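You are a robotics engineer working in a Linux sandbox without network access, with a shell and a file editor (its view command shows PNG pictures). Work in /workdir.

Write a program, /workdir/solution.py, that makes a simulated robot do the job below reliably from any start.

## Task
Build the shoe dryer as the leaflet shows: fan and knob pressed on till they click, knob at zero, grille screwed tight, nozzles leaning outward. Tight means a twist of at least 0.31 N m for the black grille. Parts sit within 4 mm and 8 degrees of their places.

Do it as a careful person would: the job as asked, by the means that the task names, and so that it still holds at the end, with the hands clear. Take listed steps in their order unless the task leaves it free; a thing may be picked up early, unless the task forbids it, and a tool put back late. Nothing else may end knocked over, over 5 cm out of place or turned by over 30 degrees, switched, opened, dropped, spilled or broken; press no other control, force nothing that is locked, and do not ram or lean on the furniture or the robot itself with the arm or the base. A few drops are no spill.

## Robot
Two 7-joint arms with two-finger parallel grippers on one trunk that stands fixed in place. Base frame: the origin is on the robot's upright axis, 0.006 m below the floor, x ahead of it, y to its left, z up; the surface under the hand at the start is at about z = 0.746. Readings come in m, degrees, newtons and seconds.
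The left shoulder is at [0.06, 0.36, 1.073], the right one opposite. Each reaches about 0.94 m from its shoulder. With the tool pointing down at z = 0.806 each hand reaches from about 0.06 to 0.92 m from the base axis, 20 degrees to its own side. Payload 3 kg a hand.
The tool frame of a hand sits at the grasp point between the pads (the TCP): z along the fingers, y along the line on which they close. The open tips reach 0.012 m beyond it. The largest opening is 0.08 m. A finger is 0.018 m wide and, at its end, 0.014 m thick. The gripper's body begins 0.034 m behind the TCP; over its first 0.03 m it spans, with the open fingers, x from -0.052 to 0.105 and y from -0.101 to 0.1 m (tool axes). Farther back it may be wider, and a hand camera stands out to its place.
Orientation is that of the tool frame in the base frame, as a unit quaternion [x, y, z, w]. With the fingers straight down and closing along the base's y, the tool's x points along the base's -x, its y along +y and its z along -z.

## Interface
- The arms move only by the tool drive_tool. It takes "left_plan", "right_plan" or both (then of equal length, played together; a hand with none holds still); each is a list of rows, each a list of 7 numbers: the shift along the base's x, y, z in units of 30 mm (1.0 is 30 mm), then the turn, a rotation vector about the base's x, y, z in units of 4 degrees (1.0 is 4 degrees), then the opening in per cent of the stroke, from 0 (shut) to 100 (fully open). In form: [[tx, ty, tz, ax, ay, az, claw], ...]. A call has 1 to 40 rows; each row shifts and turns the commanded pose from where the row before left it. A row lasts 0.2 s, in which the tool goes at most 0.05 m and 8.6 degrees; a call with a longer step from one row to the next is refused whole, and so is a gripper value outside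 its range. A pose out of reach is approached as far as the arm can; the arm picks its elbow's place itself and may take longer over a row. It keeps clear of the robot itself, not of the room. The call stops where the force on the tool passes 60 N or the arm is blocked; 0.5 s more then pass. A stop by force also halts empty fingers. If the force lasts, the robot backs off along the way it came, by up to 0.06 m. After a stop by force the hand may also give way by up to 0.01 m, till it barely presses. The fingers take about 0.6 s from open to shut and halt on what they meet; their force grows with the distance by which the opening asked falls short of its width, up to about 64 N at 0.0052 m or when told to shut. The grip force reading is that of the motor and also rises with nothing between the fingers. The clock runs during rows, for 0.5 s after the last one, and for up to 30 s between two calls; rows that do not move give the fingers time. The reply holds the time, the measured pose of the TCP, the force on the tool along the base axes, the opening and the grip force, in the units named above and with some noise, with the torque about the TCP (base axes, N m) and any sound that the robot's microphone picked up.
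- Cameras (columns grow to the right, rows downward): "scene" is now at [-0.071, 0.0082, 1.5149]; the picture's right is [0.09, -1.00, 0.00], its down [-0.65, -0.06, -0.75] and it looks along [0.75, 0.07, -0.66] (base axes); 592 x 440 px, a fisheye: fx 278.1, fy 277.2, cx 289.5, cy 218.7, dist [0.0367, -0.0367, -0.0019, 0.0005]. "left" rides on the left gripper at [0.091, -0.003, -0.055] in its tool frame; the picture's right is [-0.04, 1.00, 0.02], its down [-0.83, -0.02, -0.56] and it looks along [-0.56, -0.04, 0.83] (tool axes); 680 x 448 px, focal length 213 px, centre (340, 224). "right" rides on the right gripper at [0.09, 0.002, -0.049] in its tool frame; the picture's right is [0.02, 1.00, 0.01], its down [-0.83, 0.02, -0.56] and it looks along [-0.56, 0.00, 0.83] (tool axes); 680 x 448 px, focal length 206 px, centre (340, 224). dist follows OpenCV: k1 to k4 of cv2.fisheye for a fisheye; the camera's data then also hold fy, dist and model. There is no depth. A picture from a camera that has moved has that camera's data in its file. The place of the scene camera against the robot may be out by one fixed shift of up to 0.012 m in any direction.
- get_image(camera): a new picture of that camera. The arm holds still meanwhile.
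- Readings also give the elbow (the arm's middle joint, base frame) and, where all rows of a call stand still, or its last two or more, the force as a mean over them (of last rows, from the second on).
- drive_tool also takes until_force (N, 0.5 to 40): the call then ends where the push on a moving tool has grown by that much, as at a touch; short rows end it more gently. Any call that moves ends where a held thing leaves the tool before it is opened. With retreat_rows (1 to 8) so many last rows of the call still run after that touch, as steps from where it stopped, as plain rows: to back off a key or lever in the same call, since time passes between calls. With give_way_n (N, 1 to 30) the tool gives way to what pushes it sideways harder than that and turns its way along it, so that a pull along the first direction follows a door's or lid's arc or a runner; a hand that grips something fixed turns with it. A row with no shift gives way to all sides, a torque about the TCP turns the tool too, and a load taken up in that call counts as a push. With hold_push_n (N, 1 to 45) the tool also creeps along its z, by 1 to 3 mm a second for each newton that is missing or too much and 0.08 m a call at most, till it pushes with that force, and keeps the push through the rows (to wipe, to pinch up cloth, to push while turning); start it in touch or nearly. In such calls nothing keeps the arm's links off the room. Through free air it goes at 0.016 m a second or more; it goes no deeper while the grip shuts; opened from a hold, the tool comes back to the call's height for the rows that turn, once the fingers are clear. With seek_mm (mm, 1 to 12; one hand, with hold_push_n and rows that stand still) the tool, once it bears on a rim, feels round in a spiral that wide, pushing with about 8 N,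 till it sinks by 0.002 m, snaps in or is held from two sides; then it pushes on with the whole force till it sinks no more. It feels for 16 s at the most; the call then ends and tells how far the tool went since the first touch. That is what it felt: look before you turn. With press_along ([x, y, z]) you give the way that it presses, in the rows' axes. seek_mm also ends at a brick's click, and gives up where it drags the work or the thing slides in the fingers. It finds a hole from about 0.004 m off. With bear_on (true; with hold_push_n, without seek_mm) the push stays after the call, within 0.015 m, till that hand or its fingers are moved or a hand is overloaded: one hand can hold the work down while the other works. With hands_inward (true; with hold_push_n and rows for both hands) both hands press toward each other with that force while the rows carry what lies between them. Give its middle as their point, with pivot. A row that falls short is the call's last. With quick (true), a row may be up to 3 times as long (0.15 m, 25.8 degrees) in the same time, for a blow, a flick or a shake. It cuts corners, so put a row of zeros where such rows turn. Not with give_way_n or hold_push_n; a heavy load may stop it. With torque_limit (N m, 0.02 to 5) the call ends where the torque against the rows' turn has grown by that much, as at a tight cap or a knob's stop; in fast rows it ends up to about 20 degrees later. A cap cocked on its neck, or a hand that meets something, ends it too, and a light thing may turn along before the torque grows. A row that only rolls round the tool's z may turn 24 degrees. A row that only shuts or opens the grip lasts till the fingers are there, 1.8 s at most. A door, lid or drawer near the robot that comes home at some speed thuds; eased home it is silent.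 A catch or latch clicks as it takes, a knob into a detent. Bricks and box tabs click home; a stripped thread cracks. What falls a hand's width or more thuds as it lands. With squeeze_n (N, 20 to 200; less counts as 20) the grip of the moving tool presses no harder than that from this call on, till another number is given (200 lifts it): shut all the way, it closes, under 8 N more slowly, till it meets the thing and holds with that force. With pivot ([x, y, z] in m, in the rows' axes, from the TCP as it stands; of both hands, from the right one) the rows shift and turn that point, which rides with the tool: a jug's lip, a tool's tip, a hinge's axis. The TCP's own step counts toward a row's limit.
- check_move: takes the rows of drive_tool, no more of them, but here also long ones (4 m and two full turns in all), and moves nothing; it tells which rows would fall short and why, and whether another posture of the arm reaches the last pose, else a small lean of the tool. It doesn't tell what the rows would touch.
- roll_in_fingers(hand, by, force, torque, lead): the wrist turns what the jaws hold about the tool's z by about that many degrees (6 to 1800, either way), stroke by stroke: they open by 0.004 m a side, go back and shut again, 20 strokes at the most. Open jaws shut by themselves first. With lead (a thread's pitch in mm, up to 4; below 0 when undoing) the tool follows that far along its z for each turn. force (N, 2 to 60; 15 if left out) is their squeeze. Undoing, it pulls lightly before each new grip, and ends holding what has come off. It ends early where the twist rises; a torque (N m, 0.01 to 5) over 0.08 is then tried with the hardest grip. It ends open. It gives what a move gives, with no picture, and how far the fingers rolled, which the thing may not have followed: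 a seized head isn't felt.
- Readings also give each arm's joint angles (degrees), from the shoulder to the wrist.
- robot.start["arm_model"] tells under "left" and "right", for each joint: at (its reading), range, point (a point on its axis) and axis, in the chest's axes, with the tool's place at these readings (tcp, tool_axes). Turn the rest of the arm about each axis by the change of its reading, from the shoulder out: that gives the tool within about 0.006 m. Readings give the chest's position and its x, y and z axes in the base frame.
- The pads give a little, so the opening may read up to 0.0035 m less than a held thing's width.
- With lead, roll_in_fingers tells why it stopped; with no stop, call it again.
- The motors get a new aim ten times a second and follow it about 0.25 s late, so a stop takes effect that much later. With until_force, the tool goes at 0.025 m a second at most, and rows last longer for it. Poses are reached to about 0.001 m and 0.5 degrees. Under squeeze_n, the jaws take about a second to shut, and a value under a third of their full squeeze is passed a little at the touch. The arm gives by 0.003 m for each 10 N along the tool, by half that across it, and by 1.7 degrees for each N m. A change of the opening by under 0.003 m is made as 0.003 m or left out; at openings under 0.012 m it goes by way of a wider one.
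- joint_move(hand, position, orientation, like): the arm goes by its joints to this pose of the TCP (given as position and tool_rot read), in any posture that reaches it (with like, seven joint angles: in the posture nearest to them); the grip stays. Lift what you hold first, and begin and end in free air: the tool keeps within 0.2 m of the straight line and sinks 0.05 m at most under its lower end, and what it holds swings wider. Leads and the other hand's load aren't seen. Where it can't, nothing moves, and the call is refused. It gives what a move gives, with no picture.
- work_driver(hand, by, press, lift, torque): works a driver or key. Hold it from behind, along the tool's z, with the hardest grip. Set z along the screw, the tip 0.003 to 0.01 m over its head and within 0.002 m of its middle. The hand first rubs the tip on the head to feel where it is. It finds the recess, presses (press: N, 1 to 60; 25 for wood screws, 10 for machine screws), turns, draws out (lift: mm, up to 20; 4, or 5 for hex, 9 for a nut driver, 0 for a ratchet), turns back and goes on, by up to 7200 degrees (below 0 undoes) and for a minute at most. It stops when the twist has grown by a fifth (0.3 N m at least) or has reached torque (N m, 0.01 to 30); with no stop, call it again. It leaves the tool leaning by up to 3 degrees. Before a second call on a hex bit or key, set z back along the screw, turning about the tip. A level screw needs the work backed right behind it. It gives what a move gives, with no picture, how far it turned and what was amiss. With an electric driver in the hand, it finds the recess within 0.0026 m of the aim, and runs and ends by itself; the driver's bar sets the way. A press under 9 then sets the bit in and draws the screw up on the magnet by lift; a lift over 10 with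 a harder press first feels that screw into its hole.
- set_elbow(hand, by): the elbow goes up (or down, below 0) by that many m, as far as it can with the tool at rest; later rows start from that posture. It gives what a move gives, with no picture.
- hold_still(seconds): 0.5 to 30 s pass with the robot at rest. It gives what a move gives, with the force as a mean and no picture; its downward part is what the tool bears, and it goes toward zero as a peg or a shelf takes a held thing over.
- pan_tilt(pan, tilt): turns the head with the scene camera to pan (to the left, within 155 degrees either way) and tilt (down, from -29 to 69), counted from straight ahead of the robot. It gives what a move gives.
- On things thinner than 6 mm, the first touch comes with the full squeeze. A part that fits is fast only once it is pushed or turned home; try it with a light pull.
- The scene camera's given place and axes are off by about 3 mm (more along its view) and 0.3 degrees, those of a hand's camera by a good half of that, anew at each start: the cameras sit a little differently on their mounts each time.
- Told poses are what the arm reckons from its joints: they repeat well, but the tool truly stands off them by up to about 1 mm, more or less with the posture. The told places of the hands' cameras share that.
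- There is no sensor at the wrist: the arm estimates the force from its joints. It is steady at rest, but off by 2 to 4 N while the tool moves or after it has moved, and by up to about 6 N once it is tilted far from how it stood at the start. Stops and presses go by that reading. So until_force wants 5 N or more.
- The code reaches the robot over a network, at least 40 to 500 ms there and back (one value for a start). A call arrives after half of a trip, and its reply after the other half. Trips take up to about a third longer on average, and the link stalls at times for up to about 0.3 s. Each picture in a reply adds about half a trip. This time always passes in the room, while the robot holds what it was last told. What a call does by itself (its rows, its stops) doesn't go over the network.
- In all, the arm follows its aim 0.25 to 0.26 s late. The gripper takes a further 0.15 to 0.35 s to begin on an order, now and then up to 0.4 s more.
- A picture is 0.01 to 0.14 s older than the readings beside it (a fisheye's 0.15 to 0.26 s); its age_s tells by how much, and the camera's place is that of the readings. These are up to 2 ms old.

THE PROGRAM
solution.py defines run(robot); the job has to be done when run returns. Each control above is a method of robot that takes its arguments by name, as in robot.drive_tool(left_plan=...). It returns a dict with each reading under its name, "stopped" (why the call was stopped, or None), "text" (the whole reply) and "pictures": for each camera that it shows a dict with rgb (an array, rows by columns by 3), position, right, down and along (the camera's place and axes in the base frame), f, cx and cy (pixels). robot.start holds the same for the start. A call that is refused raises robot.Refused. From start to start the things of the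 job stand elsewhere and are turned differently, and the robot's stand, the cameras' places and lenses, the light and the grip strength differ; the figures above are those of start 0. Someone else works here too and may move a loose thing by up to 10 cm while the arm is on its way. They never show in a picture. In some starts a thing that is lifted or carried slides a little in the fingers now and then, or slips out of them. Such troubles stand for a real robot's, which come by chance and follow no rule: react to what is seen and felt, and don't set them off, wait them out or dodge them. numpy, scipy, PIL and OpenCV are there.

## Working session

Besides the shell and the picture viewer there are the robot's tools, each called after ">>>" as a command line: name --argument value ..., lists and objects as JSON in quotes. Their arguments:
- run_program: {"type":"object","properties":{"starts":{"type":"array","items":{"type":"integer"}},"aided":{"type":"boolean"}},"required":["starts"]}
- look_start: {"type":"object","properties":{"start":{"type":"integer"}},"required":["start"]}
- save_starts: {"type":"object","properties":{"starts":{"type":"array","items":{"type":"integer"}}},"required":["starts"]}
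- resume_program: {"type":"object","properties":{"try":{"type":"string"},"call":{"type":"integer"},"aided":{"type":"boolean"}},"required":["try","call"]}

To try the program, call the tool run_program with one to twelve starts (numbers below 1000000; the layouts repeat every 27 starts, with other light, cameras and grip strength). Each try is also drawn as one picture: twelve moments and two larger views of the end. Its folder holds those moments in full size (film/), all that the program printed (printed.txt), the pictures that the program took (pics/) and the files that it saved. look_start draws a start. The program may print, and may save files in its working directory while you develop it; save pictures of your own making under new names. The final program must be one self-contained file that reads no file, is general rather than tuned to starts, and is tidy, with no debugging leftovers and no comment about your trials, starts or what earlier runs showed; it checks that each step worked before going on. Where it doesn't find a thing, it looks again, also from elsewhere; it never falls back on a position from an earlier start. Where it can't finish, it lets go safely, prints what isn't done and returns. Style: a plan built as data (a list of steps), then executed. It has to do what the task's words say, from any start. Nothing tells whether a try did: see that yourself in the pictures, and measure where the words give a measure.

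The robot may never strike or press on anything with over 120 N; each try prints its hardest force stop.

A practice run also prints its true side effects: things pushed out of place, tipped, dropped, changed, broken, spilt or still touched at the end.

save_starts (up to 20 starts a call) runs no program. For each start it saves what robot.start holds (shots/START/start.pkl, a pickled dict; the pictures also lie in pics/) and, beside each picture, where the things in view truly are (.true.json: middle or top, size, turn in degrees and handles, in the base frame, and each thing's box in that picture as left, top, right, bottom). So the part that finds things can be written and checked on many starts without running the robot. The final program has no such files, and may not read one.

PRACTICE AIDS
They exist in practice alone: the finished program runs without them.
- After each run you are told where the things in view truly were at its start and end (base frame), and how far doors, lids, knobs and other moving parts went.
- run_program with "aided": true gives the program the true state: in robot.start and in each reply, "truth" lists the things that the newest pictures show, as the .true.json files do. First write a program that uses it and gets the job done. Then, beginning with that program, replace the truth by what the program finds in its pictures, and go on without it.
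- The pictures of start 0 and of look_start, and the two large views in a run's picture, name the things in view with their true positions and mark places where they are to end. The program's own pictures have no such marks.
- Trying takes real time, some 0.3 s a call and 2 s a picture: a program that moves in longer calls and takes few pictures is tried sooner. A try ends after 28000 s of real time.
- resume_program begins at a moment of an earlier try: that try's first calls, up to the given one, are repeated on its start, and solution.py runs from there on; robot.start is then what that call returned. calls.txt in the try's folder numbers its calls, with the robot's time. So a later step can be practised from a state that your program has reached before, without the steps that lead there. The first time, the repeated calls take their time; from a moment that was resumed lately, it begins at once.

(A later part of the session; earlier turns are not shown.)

```bash
cd /workdir && cat src/p2.py
```

```text
# -------------------------------------------------------------------------------------------------------- vision

HANDS = ("left", "right")


def tool_pose(reading, hand):
    turned = Rotation.from_quat(reading[hand + "_tool_rot"]).as_rotvec(degrees=True)
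    return frame([*np.multiply(reading[hand + "_position"], 1000), *turned])


def gripper_faces(opening):
    """The fingers and the gripper's body in the tool frame, a little oversize: what they hide from a camera."""
    finger = loft([oblong(-13, 13, 8, 29, -38), oblong(-12, 12, 12, 28, -20), oblong(-11, 11, 4, 18, -8),
                   oblong(-11, 11, 1.5, 18, -7), oblong(-11, 11, 1.5, 16, 14)]) + (0, opening / 2, 0)
    return np.concatenate([finger, finger * (-1, -1, 1), block(-21, 21, -102, 102, -70, -33)])


def ramp(value, start, end):
    return np.clip((value - start) / (end - start), 0, 1)


def closed(image, size):
    return cv2.morphologyEx(image, cv2.MORPH_CLOSE, np.ones((size, size)))


class View:
    """A picture of a hand camera. mounts holds for each camera how it truly sits against its told place."""

    def __init__(self, hand, picture, reading, mounts):
        self.hand, self.mounts, self.rgb = hand, mounts, np.asarray(picture["rgb"])
        axes = Rotation.from_matrix(np.transpose([picture[key] for key in ("right", "down", "along")]))
        self.told = frame([*np.multiply(picture["position"], 1000), *axes.as_rotvec(degrees=True)])
        self.focus, self.centre = picture["f"], np.array([picture["cx"], picture["cy"]]) - 0.5
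        self.light = cv2.GaussianBlur((self.rgb.astype(np.float32) / 255) ** 2.2, (0, 0), 0.6)
        self.tool, self.opening = tool_pose(reading, hand), reading[hand + "_gripper_width"] * 1000
        self.grippers = np.concatenate([moved(tool_pose(reading, h), gripper_faces(reading[h + "_gripper_width"] * 1000))
                                        for h in HANDS])

    @property
    def inward(self):
        """From the base frame to the camera's."""
        return inv(self.told @ self.mounts[self.hand])

    def pixel(self, points):
        return self.centre + self.focus * points[..., :2] / np.maximum(points[..., 2:], 0.1)

    def shows(self, points):
        return (abs(self.pixel(points) - self.centre) < self.centre - 4).all(-1) & (points[..., 2] > 15)

    def sample(self, image, points):
        column, row = np.moveaxis(np.clip(self.pixel(points) + 0.5, 0, 2 * self.centre).astype(int), -1, 0)
        return image[row, column]

    def visible(self, points, things):
        """Which of these points in the camera's frame neither the things nor the grippers hide."""
        seen = self.shows(points)
        if seen.any():
            faces = moved(self.inward, np.concatenate([self.grippers] + [moved(t.pose, t.shape.faces) for t in things]))
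            spots, corners = self.pixel(points[seen]), self.pixel(faces)
            faces = faces[((corners.max(1) >= spots.min(0)) & (corners.min(1) <= spots.max(0))).all(1)]
            cones = inv(faces[np.linalg.det(faces) < -1e-3]).astype(np.float32)
            rays = (points[seen] * (1 - 1.2 / norm(points[seen], axis=1, keepdims=True))).astype(np.float32)
            a, b, c = (rays @ cones[:, :, k].T for k in range(3))
            seen[seen] = ~((a > 0) & (b > 0) & (c > 0) & (a + b + c > 1)).any(1)
        return seen

    def covered(self, things):
        """The pixels that these things and the grippers take up."""
        mask = np.zeros(self.rgb.shape[:2], np.uint8)
        inward = self.inward
        for points in [*moved(inward, self.grippers), *(moved(inward @ t.pose, t.shape.corners) for t in things)]:
            if (points[:, 2] > 5).sum() > 2:
                cv2.fillConvexPoly(mask, cv2.convexHull(self.pixel(points[points[:, 2] > 5]).round().astype(np.int32)), 1)
        return cv2.dilate(mask, np.ones((3, 3))) > 0

    @cached_property
    def colours(self):
        """How well each pixel has each colour, with the fingers as white and the wood as the measure of brightness."""
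        image = np.log(cv2.GaussianBlur(self.rgb.astype(np.float32), (0, 0), 0.8) + 6)
        fingers = lattice(9, np.outer((-1, 1), self.opening / 2 + np.arange(17, 23)).ravel(), range(-28, -16))
        white = np.median(self.sample(image, moved(self.inward @ self.tool, fingers)), 0)
        red, green, blue = np.moveaxis(image - white, -1, 0)
        warm = red - blue
        wood = warm >= np.clip(0.12, *np.percentile(warm, (45, 85)))
        tint = max(0.12, np.median(warm[wood]))
        dark, pale = red - np.median(red[wood]), blue - np.median(blue[wood])
        plain = ramp(warm, 0.8 * tint + 0.02, 0.45 * tint + 0.02) * ramp(green - red, 0.25, 0.12)
        sunk = red - closed(red, 45)
        black = ramp(dark + 1.5 * sunk - 0.6 * plain, -0.7, -1.4) * ramp(green - red, 0.3, 0.15)
        printed = ramp(cv2.morphologyEx(green, cv2.MORPH_GRADIENT, np.ones((13, 13))), 0.2, 0.4)
        reddish = red - green - 0.1 * (green - blue)
        return {"teal": ramp(green - red, 0.15, 0.35) * ramp(blue - green - 0.5 * (green - red), 0.05, -0.05),
                "blue": ramp(blue - green, 0.08, 0.18) * ramp(blue - red, 0.2, 0.35),
                "orange": ramp(reddish, 0.28, 0.45),
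                "yellow": ramp(warm - tint, 0.25, 0.55) * ramp(reddish, 0.45, 0.3),
                "white": plain * ramp(pale, -0.3, 0.05),
                "paper": closed(plain * printed * ramp(pale, -0.1, 0.25), 21),
                "grey": plain * ramp(dark, -0.1, -0.35),
                "black": closed(black, 5)}


class Outline:
    """Points along the visible edges of a thing, and the edges that the picture has across each of them."""

    def __init__(self, thing, view, others, reach):
        shape, self.view = thing.shape, view
        pose = view.inward @ thing.pose
        ends = moved(pose, shape.edges)
        facing = np.einsum("ekj,ej->ek", shape.flanks @ pose[:3, :3].T, ends[:, 0]) < 0
        ends = ends[((facing[:, 0] != facing[:, 1]) | (shape.sharp & facing[:, 0])) & (ends[..., 2] > 15).all(1)]
        runs = view.pixel(ends[:, 1]) - view.pixel(ends[:, 0])
        lengths = np.clip(norm(runs, axis=1), 1e-9, 600)
        marks = np.arange(1, lengths.sum() - 1, max(2.5, lengths.sum() / 1500))
        edge = np.searchsorted(np.cumsum(lengths), marks)
        left = ((np.cumsum(lengths)[edge] - marks) / lengths[edge])[:, None]
        points = ends[edge, 0] * left + ends[edge, 1] * (1 - left)
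        seen = view.visible(points, [thing, *others])
        self.points, along = points[seen], runs[edge[seen]]
        if not len(self.points):
            return
        along /= norm(along, axis=1, keepdims=True)
        across = along[:, ::-1] * (1, -1)
        depth = self.points[:, 2:]
        self.slope = np.hstack([across, -(across * self.points[:, :2]).sum(1, keepdims=True) / depth]) * view.focus / depth
        self.zoom = view.focus / np.median(depth)
        self.reach = int(np.clip(reach * self.zoom + 3, 4, 40))
        steps = np.arange(-self.reach - 1, self.reach + 1.1, 0.5)
        lines = view.pixel(self.points)[:, None] + across[:, None] * steps[:, None]
        strips = [cv2.remap(view.light, (lines + k * along[:, None]).astype(np.float32), None, cv2.INTER_CUBIC,
                            borderMode=cv2.BORDER_REPLICATE) for k in (-1, 0, 1)]
        light = sum(strips) / 3
        rise = norm(light[:, 2:] - light[:, :-2], axis=2)
        before, here, after = rise[:, :-2], rise[:, 1:-1], rise[:, 2:]
        peak = (here >= before) & (here > after)
        askew = norm(strips[2] - strips[0], axis=2)[:, 2:-2] / 2
        contrast = (here - askew) / (abs(light[:, 2:-2]).mean(2) + 0.004) ** 0.7
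        self.strength = peak * np.sqrt(ramp(contrast, 0.03, 0.25))
        self.offset = steps[2:-2] + peak * 0.25 * (after - before) / np.maximum(2 * here - before - after, 1e-9)

    def motion(self, anchor):
        """Pixels that each point goes across its edge for each mm and degree of a change in the frame anchor."""
        to_anchor = inv(self.view.inward @ anchor)
        slope = self.slope @ to_anchor[:3, :3].T
        return np.hstack([slope, np.radians(np.cross(moved(to_anchor, self.points), slope))])

    def swelling(self, middle):
        """Pixels that each point goes across its edge as the thing grows about this middle."""
        return (self.slope * (self.points - moved(self.view.inward, middle))).sum(1, keepdims=True)

    def pull(self, expected, blur):
        """For each point, the weight of the picture's edges near the expected offset and their mean offset."""
        weights = self.strength * np.exp(-0.5 * ((self.offset - expected[:, None]) / blur) ** 2)
        total = weights.sum(1) + 1e-9
        return total / (total + 0.3), (weights * self.offset).sum(1) / total

    def merit(self, expected, blur):
        """How much edge each column of expected offsets meets."""
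        kernel = np.exp(-0.5 * (np.arange(-12, 13) / 2 / blur) ** 2)[None]
        response = np.minimum(cv2.filter2D(self.strength, -1, kernel, borderType=cv2.BORDER_CONSTANT), 1)
        response[:, [0, -1]] = 0
        index = np.clip(2 * (expected + self.reach) + 0.5, 0, response.shape[1] - 1).astype(int)
        return np.take_along_axis(response, index, 1).sum(0)


def outlines(thing, views, others, reach):
    found = [Outline(thing, view, others, reach) for view in views]
    return [outline for outline in found if len(outline.points) > 8]


def best_guess(lines, motions, spread):
    """The change within the spread that puts the outlines on the most edge, by a search that narrows down."""
    guesses, count = np.zeros((1, 6)), sum(map(len, motions))
    for width, brood, blur in ((1, 1500, 1.6), (0.4, 40, 1.3), (0.2, 30, 1), (0.08, 30, 0.7)):
        guesses = np.concatenate([guesses, np.repeat(guesses, brood, 0)])
        guesses[len(guesses) // (brood + 1):] += RANDOM.normal(0, width * spread, (len(guesses) // (brood + 1) * brood, 6))
        merit = sum(line.merit(motion @ guesses.T, blur) for line, motion in zip(lines, motions)) / count
        guesses = guesses[np.argsort(0.002 * ((guesses / spread) ** 2).sum(1) - merit)[:12]]
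    return guesses[0]


def least_squares(lines, motions, change, spread, prior, blurs):
    for blur in blurs:
        weights, offsets = np.hstack([line.pull(motion @ change, blur) for line, motion in zip(lines, motions)])
        rows = np.concatenate(motions)
        change = np.linalg.solve(rows.T * weights @ rows + np.diag(spread ** -2.0),
                                 rows.T @ (weights * offsets) + prior / spread ** 2)
    return change


def fit(thing, views, others, spread, anchor=None, search=True):
    """The thing with its edges laid on the pictures'. spread: how far it may be off, in the frame anchor."""
    anchor = shift(*thing.middle) if anchor is None else anchor
    spread, total = np.maximum(spread, 1e-3), np.zeros(6)
    fitted = Thing(thing.shape, thing.pose)
    for wide in (search, False):
        reach = 2.5 * (spread[:3].max() + np.radians(spread[3:].max()) * thing.shape.radius / 2)
        lines = outlines(fitted, views, others, reach if wide else 1)
        if not lines:
            break
        motions = [line.motion(anchor) for line in lines]
        change = best_guess(lines, motions, spread) if wide else np.zeros(6)
        motions = [np.hstack([motion, line.swelling(fitted.middle)]) for line, motion in zip(lines, motions)]
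        change = least_squares(lines, motions, np.append(change, 0), np.append(0.7 * spread, 0.3 / thing.shape.radius),
                               np.append(-total, 0), (1.2, 1, 0.8, 0.6, 0.5, 0.5))[:6]
        fitted.pose = anchor @ frame(change) @ inv(anchor) @ fitted.pose
        total += change
    return fitted


def likeness(thing, views, others, coloured=True):
    """From 0 to 1, how well the pictures show the edges and the colour of the thing; None where it is hidden."""
    lines = outlines(thing, views, others, 0)
    if sum(len(line.points) for line in lines) <= 0.3 * sum(len(line.points) for line in outlines(thing, views, [], 0)):
        return None
    edges = np.concatenate([(line.strength * np.exp(-line.offset ** 2 / max(1, line.zoom))).max(1) for line in lines])
    colour = [[0.5]]
    for view in (line.view for line in lines if coloured):
        points = moved(view.inward @ thing.pose, thing.shape.skin[:400])
        colour.append(view.sample(view.colours[thing.shape.kind.colour], points[view.visible(points, [thing, *others])]))
    return edges.mean() * ramp(np.concatenate(colour).mean(), 0.05, 0.5)


def marking(thing, views, others):
    """How clearly the light and the dark marks of the thing are where they belong; 0 where they are hidden."""
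    total = 0
    for view in views:
        pose = view.inward @ thing.pose
        points = moved(pose, np.array(thing.shape.kind.marks[:2]) * thing.shape.scale)
        seen = view.visible(points.reshape(-1, 3), [thing, *others]).reshape(2, -1)
        if seen.mean(1).min() > 0.5:
            light, dark = (view.sample(view.light[..., 1], p[s]).mean() + 1e-4 for p, s in zip(points, seen))
            squarely = max(0, -pose[:3, 2] @ points[0, 0] / norm(points[0, 0]) - 0.2)
            total += (np.log(light / dark) - 0.12) * squarely * min(1, (250 / points[0, 0, 2]) ** 2)
    return total


def twins(thing, turns):
    return [thing] + [Thing(thing.shape, thing.pose @ thing.shape.about_middle(turn(*vector))) for vector in turns]


def as_marked(thing, views, others, bias):
    """The thing, turned so that its marks are where the pictures show them."""
    marks = thing.shape.kind.marks
    return max(twins(thing, marks[2]), key=lambda twin: marking(twin, views, others) + bias(twin)) if marks else thing


def calibrate(base, views, others):
    """The base with its true size and pose. Corrects the mounts of the cameras so that all views agree on it."""
    spread = np.array([3, 3, 3, 0.05, 0.05, 1, 0.03] + [2, 2, 3, 0.25, 0.25, 0.25] * 2)
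    mounts = views[0].mounts
    for blurs in ((2.5, 2.5, 2, 2, 1.5, 1.5), (1.5, 1.2, 1, 1, 0.8, 0.8), (0.7, 0.6, 0.5, 0.5)):
        lines, motions = outlines(base, views, others, 5), []
        for line in lines:
            motion = np.zeros((len(line.points), 19))
            motion[:, :7] = np.hstack([line.motion(base.pose), line.swelling(base.pose[:3, 3])])
            first = 7 + 6 * HANDS.index(line.view.hand)
            motion[:, first:first + 6] = -line.motion(inv(line.view.inward))
            motions.append(motion)
        level = np.degrees(np.cross((0, 0, 1), base.pose[2, :3]))
        prior = np.concatenate([np.zeros(3), level, [0], *(way(mounts[hand], np.eye(4)) for hand in HANDS)])
        change = least_squares(lines, motions, np.zeros(19), spread, prior, blurs)
        base = Thing(Shape("base", base.shape.scale * (1 + change[6])), base.pose @ frame(change[:6]))
        for hand, correction in zip(HANDS, change[7:].reshape(2, 6)):
            mounts[hand] = mounts[hand] @ frame(correction)
    return base


def sightings(shape, views, known, area, levels, tumbled=False):
    """Poses over the area and on one of the levels at which all views show the shape's colour, the best first."""
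    plain = ("white", "paper", "grey", "black")
    confusing = [t for t in known if t.shape.kind.colour in (plain if shape.kind.colour in plain else shape.kind.colour)]
    evidence = []
    for view in views:
        colour = view.colours[shape.kind.colour]
        weight = np.where(view.covered(known), colour, 1) * ~view.covered(confusing)
        weight[[0, -1]] = weight[:, [0, -1]] = 0
        evidence.append(np.dstack([colour * weight, weight]))

    def filled(points):
        total = sum(view.sample(image, moved(view.inward, points.reshape(-1, 3))) for view, image in zip(views, evidence))
        return ((total[:, 0] / (total[:, 1] + 0.5)) ** 3).reshape(points.shape[:-1])

    def dropped(poses, level):
        poses[:, 2, 3] = level - (poses[:, 2, :3] @ shape.corners.T).min(1)
        return poses, filled(moved(poses, shape.core)).mean(1) - filled(moved(poses, shape.halo)).mean(1)

    count, kept, brood = 1440, 24, 12
    seeds = lattice(*(np.arange(low, high, 7) for low, high in area), min(levels) + np.array([15, 40, 75]))
    chance = filled(seeds) ** 2 + 1e-12
    seeds = seeds[RANDOM.choice(len(seeds), count, p=chance / chance.sum())]
    rests = RANDOM.normal(0, 90, (count, 3)) if tumbled else np.resize(shape.kind.rests, (count, 3))
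    poses = shift(*seeds.T) @ turn(z=shape.kind.swing * RANDOM.uniform(-1, 1, count)) @ turn(*rests.T) @ shift(*-shape.middle)
    level = RANDOM.choice(levels, count)
    poses, merit = dropped(poses, level)
    best = merit.reshape(-1, kept).argmax(0) * kept + np.arange(kept)
    poses, level = poses[best], np.repeat(level[best], brood)
    for width in (1, 1, 0.7, 0.5, 0.35, 0.25, 0.15):
        spread = width * np.array([shape.radius / 7, shape.radius / 7, 0, 20 * tumbled, 20 * tumbled, 25])
        changes = RANDOM.normal(0, spread, (kept, brood, 6))
        changes[:, 0] = 0
        middles = shift(*moved(poses, shape.middle[None]).T).swapaxes(0, 1)
        poses, merit = dropped((middles @ frame(changes) @ inv(middles) @ poses[:, None]).reshape(-1, 4, 4), level)
        best = merit.reshape(kept, brood).argmax(1) + brood * np.arange(kept)
        poses, merit = poses[best], merit[best]
    found = []
    for k in np.argsort(-merit):
        body = moved(poses[k], shape.core)
        if merit[k] > max(0.03, 0.4 * merit.max()) and all(
                cKDTree(moved(t.pose, shape.skin[:1500])).query(body)[0].mean() > shape.radius / 12 for t in found):
            found.append(Thing(shape, poses[k]))
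    return found


def levelled(thing):
    """The thing tipped about its middle into the nearest way in which it rests on a table."""
    ups = turn(*np.transpose(thing.shape.kind.rests))[:, 2, :3] @ thing.pose[:3, :3].T
    up = max((*ups, *-ups), key=lambda axis: axis[2])
    tip = np.cross(up, (0, 0, 1))
    tip *= angle(up, np.eye(3)[2]) / (norm(tip) + 1e-12) * (up[2] > 0.98)
    return Thing(thing.shape, shift(*thing.middle) @ turn(*tip) @ shift(*-thing.middle) @ thing.pose)


def recognise(guess, views, others, spread):
    """The best fit near a guess, of all the turns in which the thing looks alike, and its likeness."""
    shape = guess.shape
    views = sorted((v for v in views if v.shows(moved(v.inward, guess.middle))[0]),
                   key=lambda v: norm(v.told[:3, 3] - guess.middle))[:5]
    others = [t for t in others if norm(t.middle - guess.middle) < t.shape.radius + shape.radius + 120]

    def best_of(things):
        return max(((likeness(thing, views, others) or 0, thing) for thing in things), key=lambda pair: pair[0])

    first = fit(guess, views, others, spread)
    thing = best_of([first] + [fit(twin, views, others, spread) for twin in twins(first, shape.kind.alike)])[1]
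    thing = as_marked(thing, views, others, lambda twin: 0.2 * twin.pose[2, 2])
    score, thing = best_of([thing, fit(thing, views, others, np.divide(spread, 2))])
    flat_score, flat = best_of([fit(levelled(thing), views, others, (1, 1, 1, 0, 0, 3), search=False)])
    tipped = norm(way(thing.pose, flat.pose)[3:5]) > 3.5 and score > flat_score + 0.04
    return (score, thing) if tipped else (max(score, flat_score), flat)
```

```bash
cd /workdir && cat src/p3.py
```

```text
# ------------------------------------------------------------------------------------------------------ the arms

SIDE = {"left": 1, "right": -1}
OTHER = {"left": "right", "right": "left"}
DOWN = turn(y=180)
UPPER_ARM, FOREARM, WRIST = (82.5, 0, 316), (-82.5, 0, 384), (-88, 0, 207)
# Joints 1, 2, 4, 5, 6 and 7, all counted right-handed; joint 3 stays at zero. The limits keep clear of singular postures.
LIMITS = {"left": np.array([(-95, -60, 36, -150, 15, -112), (95, 92, 165, 150, 165, 202)]),
          "right": np.array([(-95, -60, 36, -150, 15, -202), (95, 92, 165, 150, 165, 112)])}
# Boxes in the tool frame: a finger from its pad outward; the body, the camera and the wrist.
FINGER = np.array([((-9, 0, -7), (9, 14, 12)), ((-10, 3, -20), (10, 20, -7)), ((-11, 9, -34), (11, 27, -18))])
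BODY = np.array([((-21, -101, -60), (21, 101, -34)), ((-31, -102, -100), (31, 102, -55)),
                 ((-52, -17, -78), (-21, 17, -35)), ((21, -10, -100), (76, 10, -48)), ((76, -22, -85), (106, 22, -39)),
                 ((-46, -46, -260), (46, 46, -100))])


def shoulder(hand):
    return np.array([60, 360 * SIDE[hand], 1073])


def links(hand, joints):
    """The frames of the elbow, the wrist and the tool."""
    q = np.moveaxis(joints, -1, 0)
    elbow = shift(*shoulder(hand)) @ turn(z=q[0]) @ turn(y=q[1]) @ shift(*UPPER_ARM)
    wrist = elbow @ turn(y=q[2]) @ shift(*FOREARM)
    return elbow, wrist, wrist @ turn(z=q[3]) @ turn(y=q[4]) @ shift(*WRIST) @ turn(z=q[5])


def posture(hand, poses):
    """Joint angles that bring the tool to these poses, or as near as may be, and the strain: infinite out of reach."""
    upper, fore, along = norm(UPPER_ARM), norm(FOREARM), poses[..., :3, 2]
    upper_slant, fore_slant = (np.arctan2(link[0], link[2]) for link in (UPPER_ARM, FOREARM))
    low, high = LIMITS[hand]
    flange = poses[..., :3, 3] - WRIST[2] * along - shoulder(hand)
    wrist = flange * 0.87
    for _ in range(12):
        span = norm(wrist, axis=-1)
        bend = np.arccos(np.clip((span ** 2 - upper ** 2 - fore ** 2) / (2 * upper * fore), -1, 0.99))
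        swing = np.arctan2(wrist[..., 1], wrist[..., 0])
        lift = np.arccos(wrist[..., 2] / span) - np.arctan2(fore * np.sin(bend), upper + fore * np.cos(bend))
        pitch = lift + bend - fore_slant
        forearm = np.stack([np.sin(pitch) * np.cos(swing), np.sin(pitch) * np.sin(swing), np.cos(pitch)], -1)
        aside = forearm - (forearm * along).sum(-1, keepdims=True) * along
        miss = flange + WRIST[0] * aside / (norm(aside, axis=-1, keepdims=True) + 1e-9) - wrist
        wrist = wrist + 0.8 * miss
    hinge = np.stack([-np.sin(swing), np.cos(swing), 0 * swing], -1)
    rest = np.stack([np.cross(hinge, forearm), hinge, forearm], -2) @ poses[..., :3, :3]
    joints = np.degrees(np.stack([swing, lift - upper_slant, bend + upper_slant - fore_slant,
                                  np.arctan2(rest[..., 1, 2], rest[..., 0, 2]), np.arccos(np.clip(rest[..., 2, 2], -1, 1)),
                                  np.arctan2(rest[..., 2, 1], -rest[..., 2, 0])], -1))
    middle = (low + high) / 2
    joints = (joints - middle + 180) % 360 - 180 + middle
    room = np.minimum(joints - low, high - joints)
    strain = (ramp(room, 25, 0) ** 2).sum(-1) + 0.002 * abs(joints[..., 5]) + 0.003 * abs(joints[..., 3])
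    return joints, np.where((room.min(-1) > 0) & (norm(miss, axis=-1) < 1), strain, np.inf)


def box_points(boxes, spacing):
    points = []
    for low, high in boxes:
        grid = lattice(*(np.linspace(a, b, int(np.ceil((b - a) / spacing)) + 1) for a, b in zip(low, high)))
        points.append(grid[((grid == low) | (grid == high)).sum(1) > 1])
    return np.concatenate(points)


FINGER_POINTS, BODY_POINTS = box_points(FINGER, 10), box_points(BODY, 22)


def finger_points(opening):
    one = FINGER_POINTS + np.multiply.outer(opening, (0, 0.5, 0))[..., None, :]
    return np.concatenate([one, one * (1, -1, 1)], -2)


def gaps_to_gripper(points, opening):
    """How near points in the tool frame come to the fingers and to the rest of the gripper."""
    def gap(boxes, spots):
        return np.min([np.maximum(low - spots, spots - high).max(-1).min(-1) for low, high in boxes], 0)

    folded = points.copy()
    folded[..., 1] = abs(points[..., 1]) - opening / 2
    return gap(FINGER, folded), gap(BODY, points)


class Terrain:
    """The height of the table and of the things on it, as maps widened by several margins."""
    CORNER, CELL, SIZE = np.array([0, -900]), 2, (700, 1000)

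    def __init__(self, things, table, bumps=(), middle=0):
        self.middle = middle
        heights = np.full(self.SIZE, table, np.float32)
        for points in [*(moved(thing.pose, thing.shape.skin) for thing in things), *bumps]:
            np.maximum.at(heights, self.cells(points), points[:, 2])
        self.maps = {margin: cv2.dilate(heights, cv2.getStructuringElement(cv2.MORPH_ELLIPSE, (margin + 1,) * 2))
                     for margin in (2, 6, 12, 24)}
        self.maps[60] = cv2.dilate(self.maps[24], np.ones((31, 31)))

    def cells(self, points):
        return tuple(np.clip(((points[..., k] - self.CORNER[k]) / self.CELL).astype(int), 0, self.SIZE[k] - 1) for k in (0, 1))

    def headroom(self, points, margin):
        return (points[..., 2] - self.maps[margin][self.cells(points)]).min(-1)

    def arm_headroom(self, hand, joints):
        elbow, wrist, _ = (link[..., None, :3, 3] for link in links(hand, joints))
        return self.headroom(wrist + np.linspace(0, 1, 9)[:, None] * (elbow - wrist), 60) - 65

    def over_table(self, hand, joints):
        """Whether the wrist stays within the table's width, beyond which the room is not known."""
        _, wrist, tool = links(hand, joints)
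        return np.maximum(*(abs(link[..., 1, 3] - self.middle) for link in (wrist, tool @ shift(z=-WRIST[2])))) < 640

    def cost(self, hand, poses, openings):
        """How awkward it is for the hand to stand at these poses with open fingers; infinite where it can't."""
        joints, cost = posture(hand, poses)
        for some in np.array_split(np.flatnonzero(cost < np.inf), len(poses) // 2000 + 1):
            if len(some):
                fingers, body = moved(poses[some], finger_points(openings[some])), moved(poses[some], BODY_POINTS)
                free = ((self.headroom(fingers, 2) > 0.5) & (self.headroom(body, 6) > 3)
                        & (self.arm_headroom(hand, joints[some]) > 0) & self.over_table(hand, joints[some]))
                tight = (1.5 * ramp(self.headroom(fingers, 6), 2, 0) + 0.5 * ramp(self.headroom(fingers, 12), 2, 0)
                         + ramp(self.headroom(body, 12), 12, 3) + 0.5 * ramp(self.headroom(body, 24), 15, 3))
                cost[some] += np.where(free, tight + 3 * abs(poses[some, 2, 1]), np.inf)
        return cost

    def path(self, hand, start, goal, points):
        """Tool poses along which the joints go evenly, lifted to carry the points of the tool frame over everything."""
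        first, last = posture(hand, np.array([start, goal]))[0]
        joints = np.linspace(first, last, int(max(abs(last - first) / (2, 2, 2, 5, 5, 8))) + 2)
        poses = links(hand, joints)[2]
        poses[0], poses[-1] = start, goal
        height = poses[:, 2, 3]
        lack = np.maximum(25 - self.headroom(moved(poses, points), 24), 10 - self.arm_headroom(hand, joints))
        needed = cv2.dilate(height + np.maximum(lack, 0), np.ones((3, 1)))[:, 0]
        needed = np.minimum(np.maximum.accumulate(needed), np.maximum.accumulate(needed[::-1])[::-1])
        return within_reach(hand, shift(z=needed - height) @ poses)


def within_reach(hand, poses):
    """The poses, drawn in toward the shoulder where the arm is too short."""
    return links(hand, posture(hand, poses)[0])[2]


# ---------------------------------------------------------------------------------------------- grips and routes

class Grips:
    """All the ways to hold a shape: the tool's pose in the shape's frame, the width held and how poor a hold it is."""
    SLACK = 9

    def __init__(self, shape):
        found = []
        for place, width, beyond, turns, poorness in shape.kind.holds:
            for vector, tilt in product(turns, range(-170, 190, 10 if len(turns) > 2 else 5)):
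                pose = shift(*np.multiply(place, shape.scale)) @ turn(*vector) @ turn(y=180 + tilt) @ shift(z=beyond - 12)
                fingers, body = gaps_to_gripper(moved(inv(pose), shape.skin[:1500]), width * shape.scale + 3)
                if fingers > -1 and body > 3:
                    lean = angle(pose[:3, 2], DOWN[:3, 2])
                    found.append((pose, width * shape.scale, poorness, (lean / 40) ** 2 + lean / 20 + max(0, pose[2, 0])))
        self.poses, self.widths, self.poorness, self.askew = map(np.array, zip(*found))
        self.openings = self.widths + self.SLACK
        self.shape, self.clashes = shape, {}

    def costs(self, places, terrain, allowed):
        """The cost of each grip for each hand with the shape at each of these poses, where allowed(hand, tools)."""
        tools = np.asarray(places)[:, None] @ self.poses
        costs = np.full((len(places), 2, len(self.poses)), np.inf)
        for k, hand in enumerate(HANDS):
            place, grip = np.nonzero(allowed(hand, tools))
            costs[place, k, grip] = terrain.cost(hand, tools[place, grip], self.openings[grip])
        return costs

    def clash(self, taken):
        """For each grip, how much it is in the way of the other hand at the grip taken."""
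        if taken not in self.clashes:
            others = inv(self.poses[taken]) @ self.poses
            tips, knuckles = gaps_to_gripper(moved(others, finger_points(self.openings)), self.openings[taken])
            bodies = np.min([knuckles, *gaps_to_gripper(moved(others, BODY_POINTS), self.openings[taken])], 0)
            self.clashes[taken] = np.where((tips > 6) & (bodies > 15), ramp(tips, 20, 6) + 2 * ramp(bodies, 45, 15), np.inf)
        return self.clashes[taken]


def from_above(hand, tools):
    return (tools[..., 2, 2] < -0.25) & (abs(tools[..., 2, 1]) < 0.7)


def from_own_side(hand, tools):
    return (SIDE[hand] * tools[..., 1, 2] < -0.35) & (tools[..., 2, 2] < 0.1) & (tools[..., 0, 2] > -0.3)


@dataclass(frozen=True)
class Move:
    action: str        # pick, set_down, hand_over, insert or draw
    hand: str
    grip: int
    place: np.ndarray  # the part's pose


class Router:
    """Works back from a part's seats to the cheapest chain of moves that brings a loose part there."""

    def __init__(self, grips, action, seats, terrain):
        self.grips, self.terrain = grips, terrain
        costs = grips.costs(seats, terrain, from_above) + grips.askew + grips.poorness
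        self.cost = costs.min(0)
        self.chain = {(h, g): [Move(action, HANDS[h], g, seats[s])] for (h, g), s in np.ndenumerate(costs.argmin(0))}

    def by_table(self, places, costs):
        """Yields the cost and the chain for each grip from which the part can be set down and picked anew."""
        onward = (costs + self.cost).reshape(len(places), -1).min(1)
        total = costs + onward[:, None, None] + 0.3 * self.grips.askew + 4
        for (h, g), p in np.ndenumerate(total.argmin(0)):
            yield h, g, total[p, h, g], [Move("set_down", HANDS[h], g, places[p])]

    def by_air(self, places, costs):
        """Yields the cost and the chain for each grip from which the other hand can take the part."""
        for taker, hand in enumerate(HANDS):
            onward = costs[:, taker] + self.cost[taker]
            for taken in np.argsort(onward.min(0))[:40]:
                total = costs[:, 1 - taker] + onward[:, taken, None] + self.grips.clash(taken) + 5
                for g in np.flatnonzero(total.min(0) < np.inf):
                    p = total[:, g].argmin()
                    yield 1 - taker, g, total[p, g], [Move("hand_over", hand, taken, places[p]), *self.chain[taker, taken]]

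    def extend(self, table, air):
        """Allows one more change of grip, at the given places and costs on the table and in the air."""
        for h, g, cost, chain in [*self.by_table(*table), *self.by_air(*air)]:
            if cost + self.grips.poorness[g] < self.cost[h, g]:
                self.cost[h, g], self.chain[h, g] = cost + self.grips.poorness[g], chain

    def route(self, parts, picks, on_table, in_air):
        """The part to take, of those with the costs picks, and its moves; None where there is no way."""
        stations = None
        for limit in (6, 14, np.inf):
            total = picks + self.cost
            if total.min() < limit:
                p, h, g = np.unravel_index(total.argmin(), total.shape)
                return parts[p], [Move("pick", HANDS[h], g, parts[p].pose), *self.chain[h, g]]
            stations = stations or [(places, self.grips.costs(places, self.terrain, allowed))
                                    for places, allowed in ((on_table, from_above), (in_air, from_own_side))]
            self.extend(*stations)
        return None
```

```bash
cd /workdir && sed -n 1,330p src/p4.py
```

```text
# ----------------------------------------------------------------------------------------------------- the robot

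class Rig:
    """The robot's controls in terms of poses."""

    def __init__(self, robot):
        self.robot, self.reading = robot, robot.start
        self.mounts = {hand: np.eye(4) for hand in HANDS}
        self.asked = {hand: self.opening(hand) for hand in HANDS}
        self.aim = {hand: self.pose(hand) for hand in HANDS}  # the commanded pose, which the measured one wavers about
        self.idle = {hand: np.zeros(3) for hand in HANDS}     # what the force reads without a touch
        self.clicked = False

    def call(self, control, **arguments):
        try:
            reply = getattr(self.robot, control)(**arguments)
        except self.robot.Refused as refusal:
            raise Setback(f"{control} was refused: {refusal}") from refusal
        self.reading = {**self.reading, **reply}
        heard = reply["text"].partition("heard:")[2].partition("\n")[0]
        self.clicked |= "snap" in heard or "click" in heard
        return reply

    def pose(self, hand):
        return tool_pose(self.reading, hand)

    def opening(self, hand):
        return self.reading[hand + "_gripper_width"] * 1000

    def force(self, hand):
        return np.array(self.reading[hand + "_contact_force"])

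    def look(self, hand):
        return View(hand, self.call("get_image", camera=hand)["pictures"][hand], self.reading, self.mounts)

    def play(self, hand, changes, **options):
        """Drives the tool by rows of shifts and turns. Returns why it was stopped, if it was."""
        claw = min(100.0, self.asked[hand] / 0.8)
        rows = [[*map(float, change / np.repeat((30, 4), 3)), float(claw)] for change in changes]
        for first in range(0, len(rows), 40):
            stopped = self.call("drive_tool", **{hand + "_plan": rows[first:first + 40]}, **options)["stopped"]
            lag = way(self.pose(hand), reduce(nudged, changes[first:first + 40], self.aim[hand]))
            self.aim[hand] = nudged(self.pose(hand), 0.75 * lag * (not stopped and norm(lag) < 2))
            if stopped:
                return stopped
        return None

    def drive(self, hand, *poses, pace=40, **options):
        """Drives the tool through the poses at so many mm a row."""
        poses = np.array([self.aim[hand], *poses])
        legs = way(poses[:-1], poses[1:])
        times = np.cumsum([0, *np.maximum(norm(legs[:, :3], axis=1) / pace, norm(legs[:, 3:], axis=1) / 8) + 1e-6])
        at = np.interp(np.linspace(0, times[-1], int(times[-1]) + 2), times, np.arange(len(poses)))
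        leg = np.minimum(at.astype(int), len(legs) - 1)
        stops = nudged(poses[leg], legs[leg] * (at - leg)[:, None])
        return self.play(hand, way(stops[:-1], stops[1:]), **options)

    def reach(self, hand, pose, pace=20, within=1.1):
        """Goes straight to a pose through free air, and makes up for what the arm falls short of it."""
        for _ in range(3):
            miss = way(self.pose(hand), pose)
            if norm(miss * np.repeat((1, 1.5), 3)) < within:
                return
            stopped = self.drive(hand, pose, pace=pace)
            if stopped and norm(way(self.pose(hand), pose)) > 4 + within:
                raise Setback(f"the {hand} arm stopped: {stopped}")

    def lower(self, hand, pose, force=6):
        """Goes down to a pose till the tool touches something. Returns how far above the pose it stands."""
        self.idle[hand] = self.force(hand)
        self.drive(hand, pose, pace=5, until_force=force)
        return self.pose(hand)[2, 3] - pose[2, 3]

    def push(self, hand, force, rows=3, **options):
        force = float(force + self.idle[hand][2])
        return self.play(hand, np.zeros((rows, 6)), hold_push_n=force, press_along=[0, 0, -1], **options)

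    def bear(self, hand, force):
        """Goes from a touch to a push of so many newtons straight down, or back to a touch."""
        for _ in range(6):
            excess = self.force(hand) - self.idle[hand] - (0, 0, force)
            if norm(excess) < 3 or (not force and excess[2] < 2):
                return
            self.play(hand, [np.append(np.clip(excess * (0.08, 0.08, 0.26), -5, 12), (0, 0, 0))])

    def grip(self, hand, opening):
        self.asked[hand] = opening
        self.play(hand, np.zeros((1, 6)))

    def raise_elbow(self, hand):
        """Swings the elbow back up if it has strayed to a side."""
        top = links(hand, posture(hand, self.pose(hand))[0])[0][:3, 3]
        stray = top - np.multiply(self.reading[hand + "_elbow"], 1000)
        if norm(stray) > 70 and stray[2] > 10:
            self.call("set_elbow", hand=hand, by=float(stray[2] / 1000))

    def travel(self, hand, goal, terrain, load=()):
        """Goes up, over the terrain and down to the goal. load: points of what the hand holds, in the tool frame."""
        points = np.concatenate([finger_points(self.opening(hand)), finger_points(self.asked[hand]), BODY_POINTS, *load])
        path = terrain.path(hand, self.pose(hand), goal, points)
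        if terrain.headroom(moved(self.pose(hand), points), 24) < 10:
            self.drive(hand, path[0], pace=25)
        for stretch in np.array_split(path, len(path) // 14 + 1):
            stopped = self.drive(hand, *stretch)
            if stopped and norm(way(self.pose(hand), stretch[-1])) > 15:
                raise Setback(f"the {hand} arm stopped: {stopped}")
            self.raise_elbow(hand)
        self.reach(hand, within_reach(hand, goal), pace=30, within=2)


# -------------------------------------------------------------------------------------------- what is on the table

BOARD = 8           # the thickness of the boards that most parts stand on
SURE = 0.33         # the likeness from which a thing counts as seen
# Where a hand looks at first: from the base ahead and to its own side, the tool's turn and tilt, and its distance.
SURVEY = ((0, 30, 70, 15, 230), (-20, 0, -20, -25, 230), (0, 60, -125, 0, 220),
          (20, 330, -85, 12, 290), (20, 330, 0, 15, 290), (40, 330, 60, 0, 280))


class Scene:
    """Finds the base, the leaflet and the parts, and keeps track of them."""

    def __init__(self, rig):
        self.rig, self.base, self.leaflet = rig, None, None
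        self.table = 741.0
        self.home = np.eye(4)  # under the base as it was found, with x along that of its axes which leads ahead
        self.shapes, self.loose, self.seated = {}, [], {}
        self.bumps = []  # where the fingers have met something that was not seen

    def things(self, *without):
        return [t for t in (self.base, self.leaflet, *self.loose, *self.seated.values()) if t and t not in without]

    def terrain(self, *without, plus=(), level=None):
        return Terrain([*self.things(*without), *plus], level or self.table, self.bumps, self.home[1, 3])

    def seat(self, step, about=0):
        return self.base.pose @ shift(*np.multiply(step.seat, self.base.shape.scale)) @ turn(z=about)

    def free_places(self, parts, aside):
        """Poses in which such parts rest on the bare table in front of the base, about so far to either side."""
        shape, rests = parts[0].shape, []
        for pose in [*turn(*np.transpose(shape.kind.rests[:3] + (OVERTURNED,) * shape.kind.reversible)),
                     *(shift(*-part.pose[:3, 3]) @ part.pose for part in map(levelled, parts))]:
            rests += [pose] * all(angle(pose[2], rest[2]) > 15 for rest in rests)
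        turned = (turn(z=np.arange(0, 360, 30))[:, None] @ rests).reshape(-1, 4, 4) @ shift(*-shape.middle)
        turned = shift(z=self.table - moved(turned, shape.corners)[..., 2].min(1)) @ turned
        spots = lattice(range(-300, -200, 30), range(-180, 181, 30), 0)
        cost = abs(abs(spots[:, 1]) - aside) + 3 * np.maximum(abs(spots[:, 1]) + spots[:, 0] + 120, 0)
        spots = moved(self.home, spots) * (1, 1, 0)
        taken = np.concatenate([moved(t.pose, t.shape.skin[:500]) for t in self.things()] + self.bumps) * (1, 1, 0)
        cost += 600 * ramp(cKDTree(taken).query(spots)[0], 140, 30) ** 2 + 0.2 * abs(spots[:, 1])
        return (shift(*spots[np.argsort(cost)[:2]].T)[:, None] @ turned).reshape(-1, 4, 4)

    def missing(self):
        wanted = [step.kind for step in PLAN if step.name not in self.seated]
        return [kind for kind in KINDS for _ in range(wanted.count(kind) - sum(t.shape.name == kind for t in self.loose))]

    def fly(self, hand, pose):
        """Takes an empty hand to a pose, high enough for things that have not been found."""
        self.rig.travel(hand, pose, self.terrain(level=self.table + 150))

    def park(self, hand):
        pose = shift(340, 310 * SIDE[hand], 1090) @ DOWN
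        if norm(way(self.rig.pose(hand), pose)) > 30:
            self.fly(hand, pose)

    def look_at(self, hand, x, y, about, tilt, distance):
        """A picture of a spot on the table from as near to the given viewpoint as the hand can get."""
        self.park(OTHER[hand])
        pose = shift(x, y, self.table) @ turn(z=about) @ turn(y=180 - tilt) @ shift(z=-distance)
        inward = (shoulder(hand) - pose[:3, 3]) * (1, 1, 0)
        steps = lattice(np.linspace(-0.2, 0.6, 41), range(0, 200, 20))
        poses = shift(*(steps[:, :1] * inward + steps[:, 1:] * (0, 0, 1)).T) @ pose
        (joints, strain), terrain = posture(hand, poses), self.terrain()
        points = moved(poses, np.concatenate([finger_points(80), BODY_POINTS]))
        free = (terrain.headroom(points, 24) > 30) & terrain.over_table(hand, joints)
        self.rig.asked[hand] = 80
        self.fly(hand, poses[np.argmin(np.where(free, strain + abs(steps) @ (15, 0.02), np.inf))])
        return self.rig.look(hand)

    def search(self, shape, views, area, levels, spread=(3, 3, 3, 4, 4, 10), tumbled=False):
        """The thing of this shape, not yet known, that the views show best; None if they show none."""
        known, found = self.things(), [(0, None)]
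        for guess in sightings(shape, views, known, area, levels, tumbled)[:4]:
            found.append(recognise(guess, views, known, spread))
        score, thing = max(found, key=lambda pair: pair[0])
        return thing if score > SURE * (0.7 if shape.name in ("grille", "base") else 1) else None

    def overview(self):
        """Finds the base and the leaflet roughly, from high above the near side of the table."""
        for hand in HANDS:
            self.rig.drive(hand, shift(z=max(0, 1100 - self.rig.pose(hand)[2, 3])) @ self.rig.pose(hand))
        for ahead, aside in ((480, 220), (540, 300), (430, 170), (520, 180)):
            for hand in HANDS:
                self.fly(hand, shift(ahead, aside * SIDE[hand], 1130) @ turn(y=168))
            views, self.base, self.leaflet = [self.rig.look(hand) for hand in HANDS], None, None
            base = self.search(Shape("base", 0.96), views, ((350, 1000), (-500, 600)), [self.table], (8, 8, 6, 0, 0, 8))
            if base:
                self.base = calibrate(base, views, [])
                self.table = self.base.pose[2, 3]
                self.leaflet = self.search(Shape("leaflet", 1), views, ((600, 1300), (-600, 900)), [self.table + 4],
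                                           (20, 20, 3, 0.3, 0.3, 6))
            if self.leaflet:
                return
        if not self.base:
            raise Setback("the base is not to be seen")

    def survey(self):
        """Looks over the whole table, measures the base and the cameras, and finds the parts."""
        self.loose = []
        self.overview()
        x, y, _ = self.base.middle
        self.home = max(self.base.pose @ turn(z=(0, 90, 180, 270)), key=lambda pose: pose[0, 0])
        views = [self.look_at(hand, x + ahead, y + aside * SIDE[hand], about * SIDE[hand], tilt, distance)
                 for hand in HANDS for ahead, aside, about, tilt, distance in SURVEY]
        self.base = calibrate(as_marked(self.base, views, [], lambda twin: 0), views, [])
        if any((likeness(self.base, [view], []) or 1) < 0.15 for view in views):
            raise Setback("the pictures do not agree on the base")
        self.shapes = {kind: Shape(kind, self.base.shape.scale) for kind in KINDS}
        self.table = self.base.pose[2, 3]
        self.find_missing(views, ((x - 350, x + 400), (y - 650, y + 650)))
        self.base = calibrate(self.base, views, self.loose)
        self.table = self.base.pose[2, 3]

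    def find_missing(self, views, area, anyhow=False):
        """Adds the parts that the views show; anyhow: also those that lie askew or on the base."""
        levels = [self.table, self.table + BOARD, self.table + 60 * self.base.shape.scale][:2 + anyhow]
        for tumbled in (False, True)[:1 + anyhow]:
            for kind in self.missing():
                thing = self.search(self.shapes[kind], views, area, levels, tumbled=tumbled)
                if thing:
                    self.loose.append(thing)

    def look_around(self, spot, step=None, anyhow=False):
        """Looks at a spot from three sides and brings up to date what is known of the things around it."""
        x, y = spot[:2]
        hand = "left" if y > 0 else "right"
        first = RANDOM.uniform(-105, -65)
        views = [self.look_at(hand, x, y, (first + about) * SIDE[hand], 12, 280) for about in (0, 75, 150)]
        for thing in self.things(self.leaflet):
            if norm(thing.middle[:2] - (x, y)) < 200 and not self.follow(thing, views):
                self.lose(thing, views)
        if step and step.name not in self.seated and step.kind in self.missing():
            self.find_seated(step, views)
        self.find_missing(views, ((x - 250, x + 250), (y - 250, y + 250)), anyhow)

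    def lose(self, thing, views):
        """Forgets a part that is gone. The base is looked for nearby."""
        if thing is self.base:
            (x, y, _), seated = thing.middle, self.seated
            self.base, self.seated = None, {}
            found = self.search(thing.shape, views, ((x - 200, x + 200), (y - 200, y + 200)), [thing.foot], (8, 8, 1, 0, 0, 8))
            self.base, self.seated = thing, seated
            self.put(thing, (found or thing).pose)
        elif thing.shape.name not in ("fan", "filter", "grille") or "grille" not in self.seated:
            self.loose = [t for t in self.loose if t is not thing]
            self.seated = {name: t for name, t in self.seated.items() if t is not thing}

    def find_seated(self, step, views):
        """Takes the step's part as seated if the views show it in its seat."""
        guess = Thing(self.shapes[step.kind], self.seat(step, step.turns[0]))
        score, thing = recognise(guess, views, self.things(), (1, 1, 3, 1, 1, 5))
        if score > SURE and norm(thing.middle[:2] - guess.middle[:2]) < 4:
            self.seated[step.name] = thing

    def put(self, thing, pose):
        for seated in self.seated.values() if thing is self.base else ():
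            seated.pose = pose @ inv(thing.pose) @ seated.pose
        thing.pose = pose

    def follow(self, thing, views, held=()):
        """Corrects the pose of a thing by a little. False where the views don't show it there."""
        others, anchor = [*self.things(thing), *held], None
        if thing is self.base:
            spread = (3, 3, 0.3, 0.01, 0.01, 2)
        elif thing in self.loose:
            spread = (2.5, 2.5, 0.6, 0.3, 0.3, 4)
        else:
            spread, anchor = (0.4, 0.4, 2, 0.6, 0.6, 2), thing.pose @ shift(z=thing.shape.middle[2] * (1 - thing.pose[2, 2]))
        again = fit(thing, views, others, spread, anchor)
        score = likeness(again, views, others, coloured=thing in self.loose)
        if score is not None and score > 0.55 * SURE:
            self.put(thing, again.pose)
        return score is None or score > 0.55 * SURE


# ------------------------------------------------------------------------------------------------------- the job

class Job:
    """Carries out the steps of the plan."""

    def __init__(self, robot):
        self.rig = Rig(robot)
        self.scene = Scene(self.rig)
        self.grips, self.done = {}, set()
        self.holder = None   # the hand that holds a part
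        self.held = None     # that part, with its pose in the tool frame
        self.picked = None   # the same part as it stood before
        self.concern = None  # the spot to look at after a setback
        self.aside = []      # parts that have been put out of the way

    def run(self):
        setbacks = dict.fromkeys(PLAN, 0)
        for step in iter(self.next_step, None):
            try:
                self.prepare(step, setbacks[step])
                if step is self.next_step():
                    self.carry_out(step)
            except Setback as setback:
                print(f"{step.name}: {setback}")
                setbacks[step] += 1
                if setbacks[step] > 3:
                    return

    def next_step(self):
        self.done &= set(self.scene.seated)
        return next((step for step in PLAN if step.name not in self.done), None)

    def withdraw(self):
        for action in (self.let_go, *(lambda hand=hand: self.scene.park(hand) for hand in HANDS)):
            try:
                action()
            except Setback as setback:
                print(f"withdrawing: {setback}")

    def prepare(self, step, setbacks):
        """Frees the hands and makes sure that the step's part is known."""
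        scene, concern = self.scene, self.concern
```

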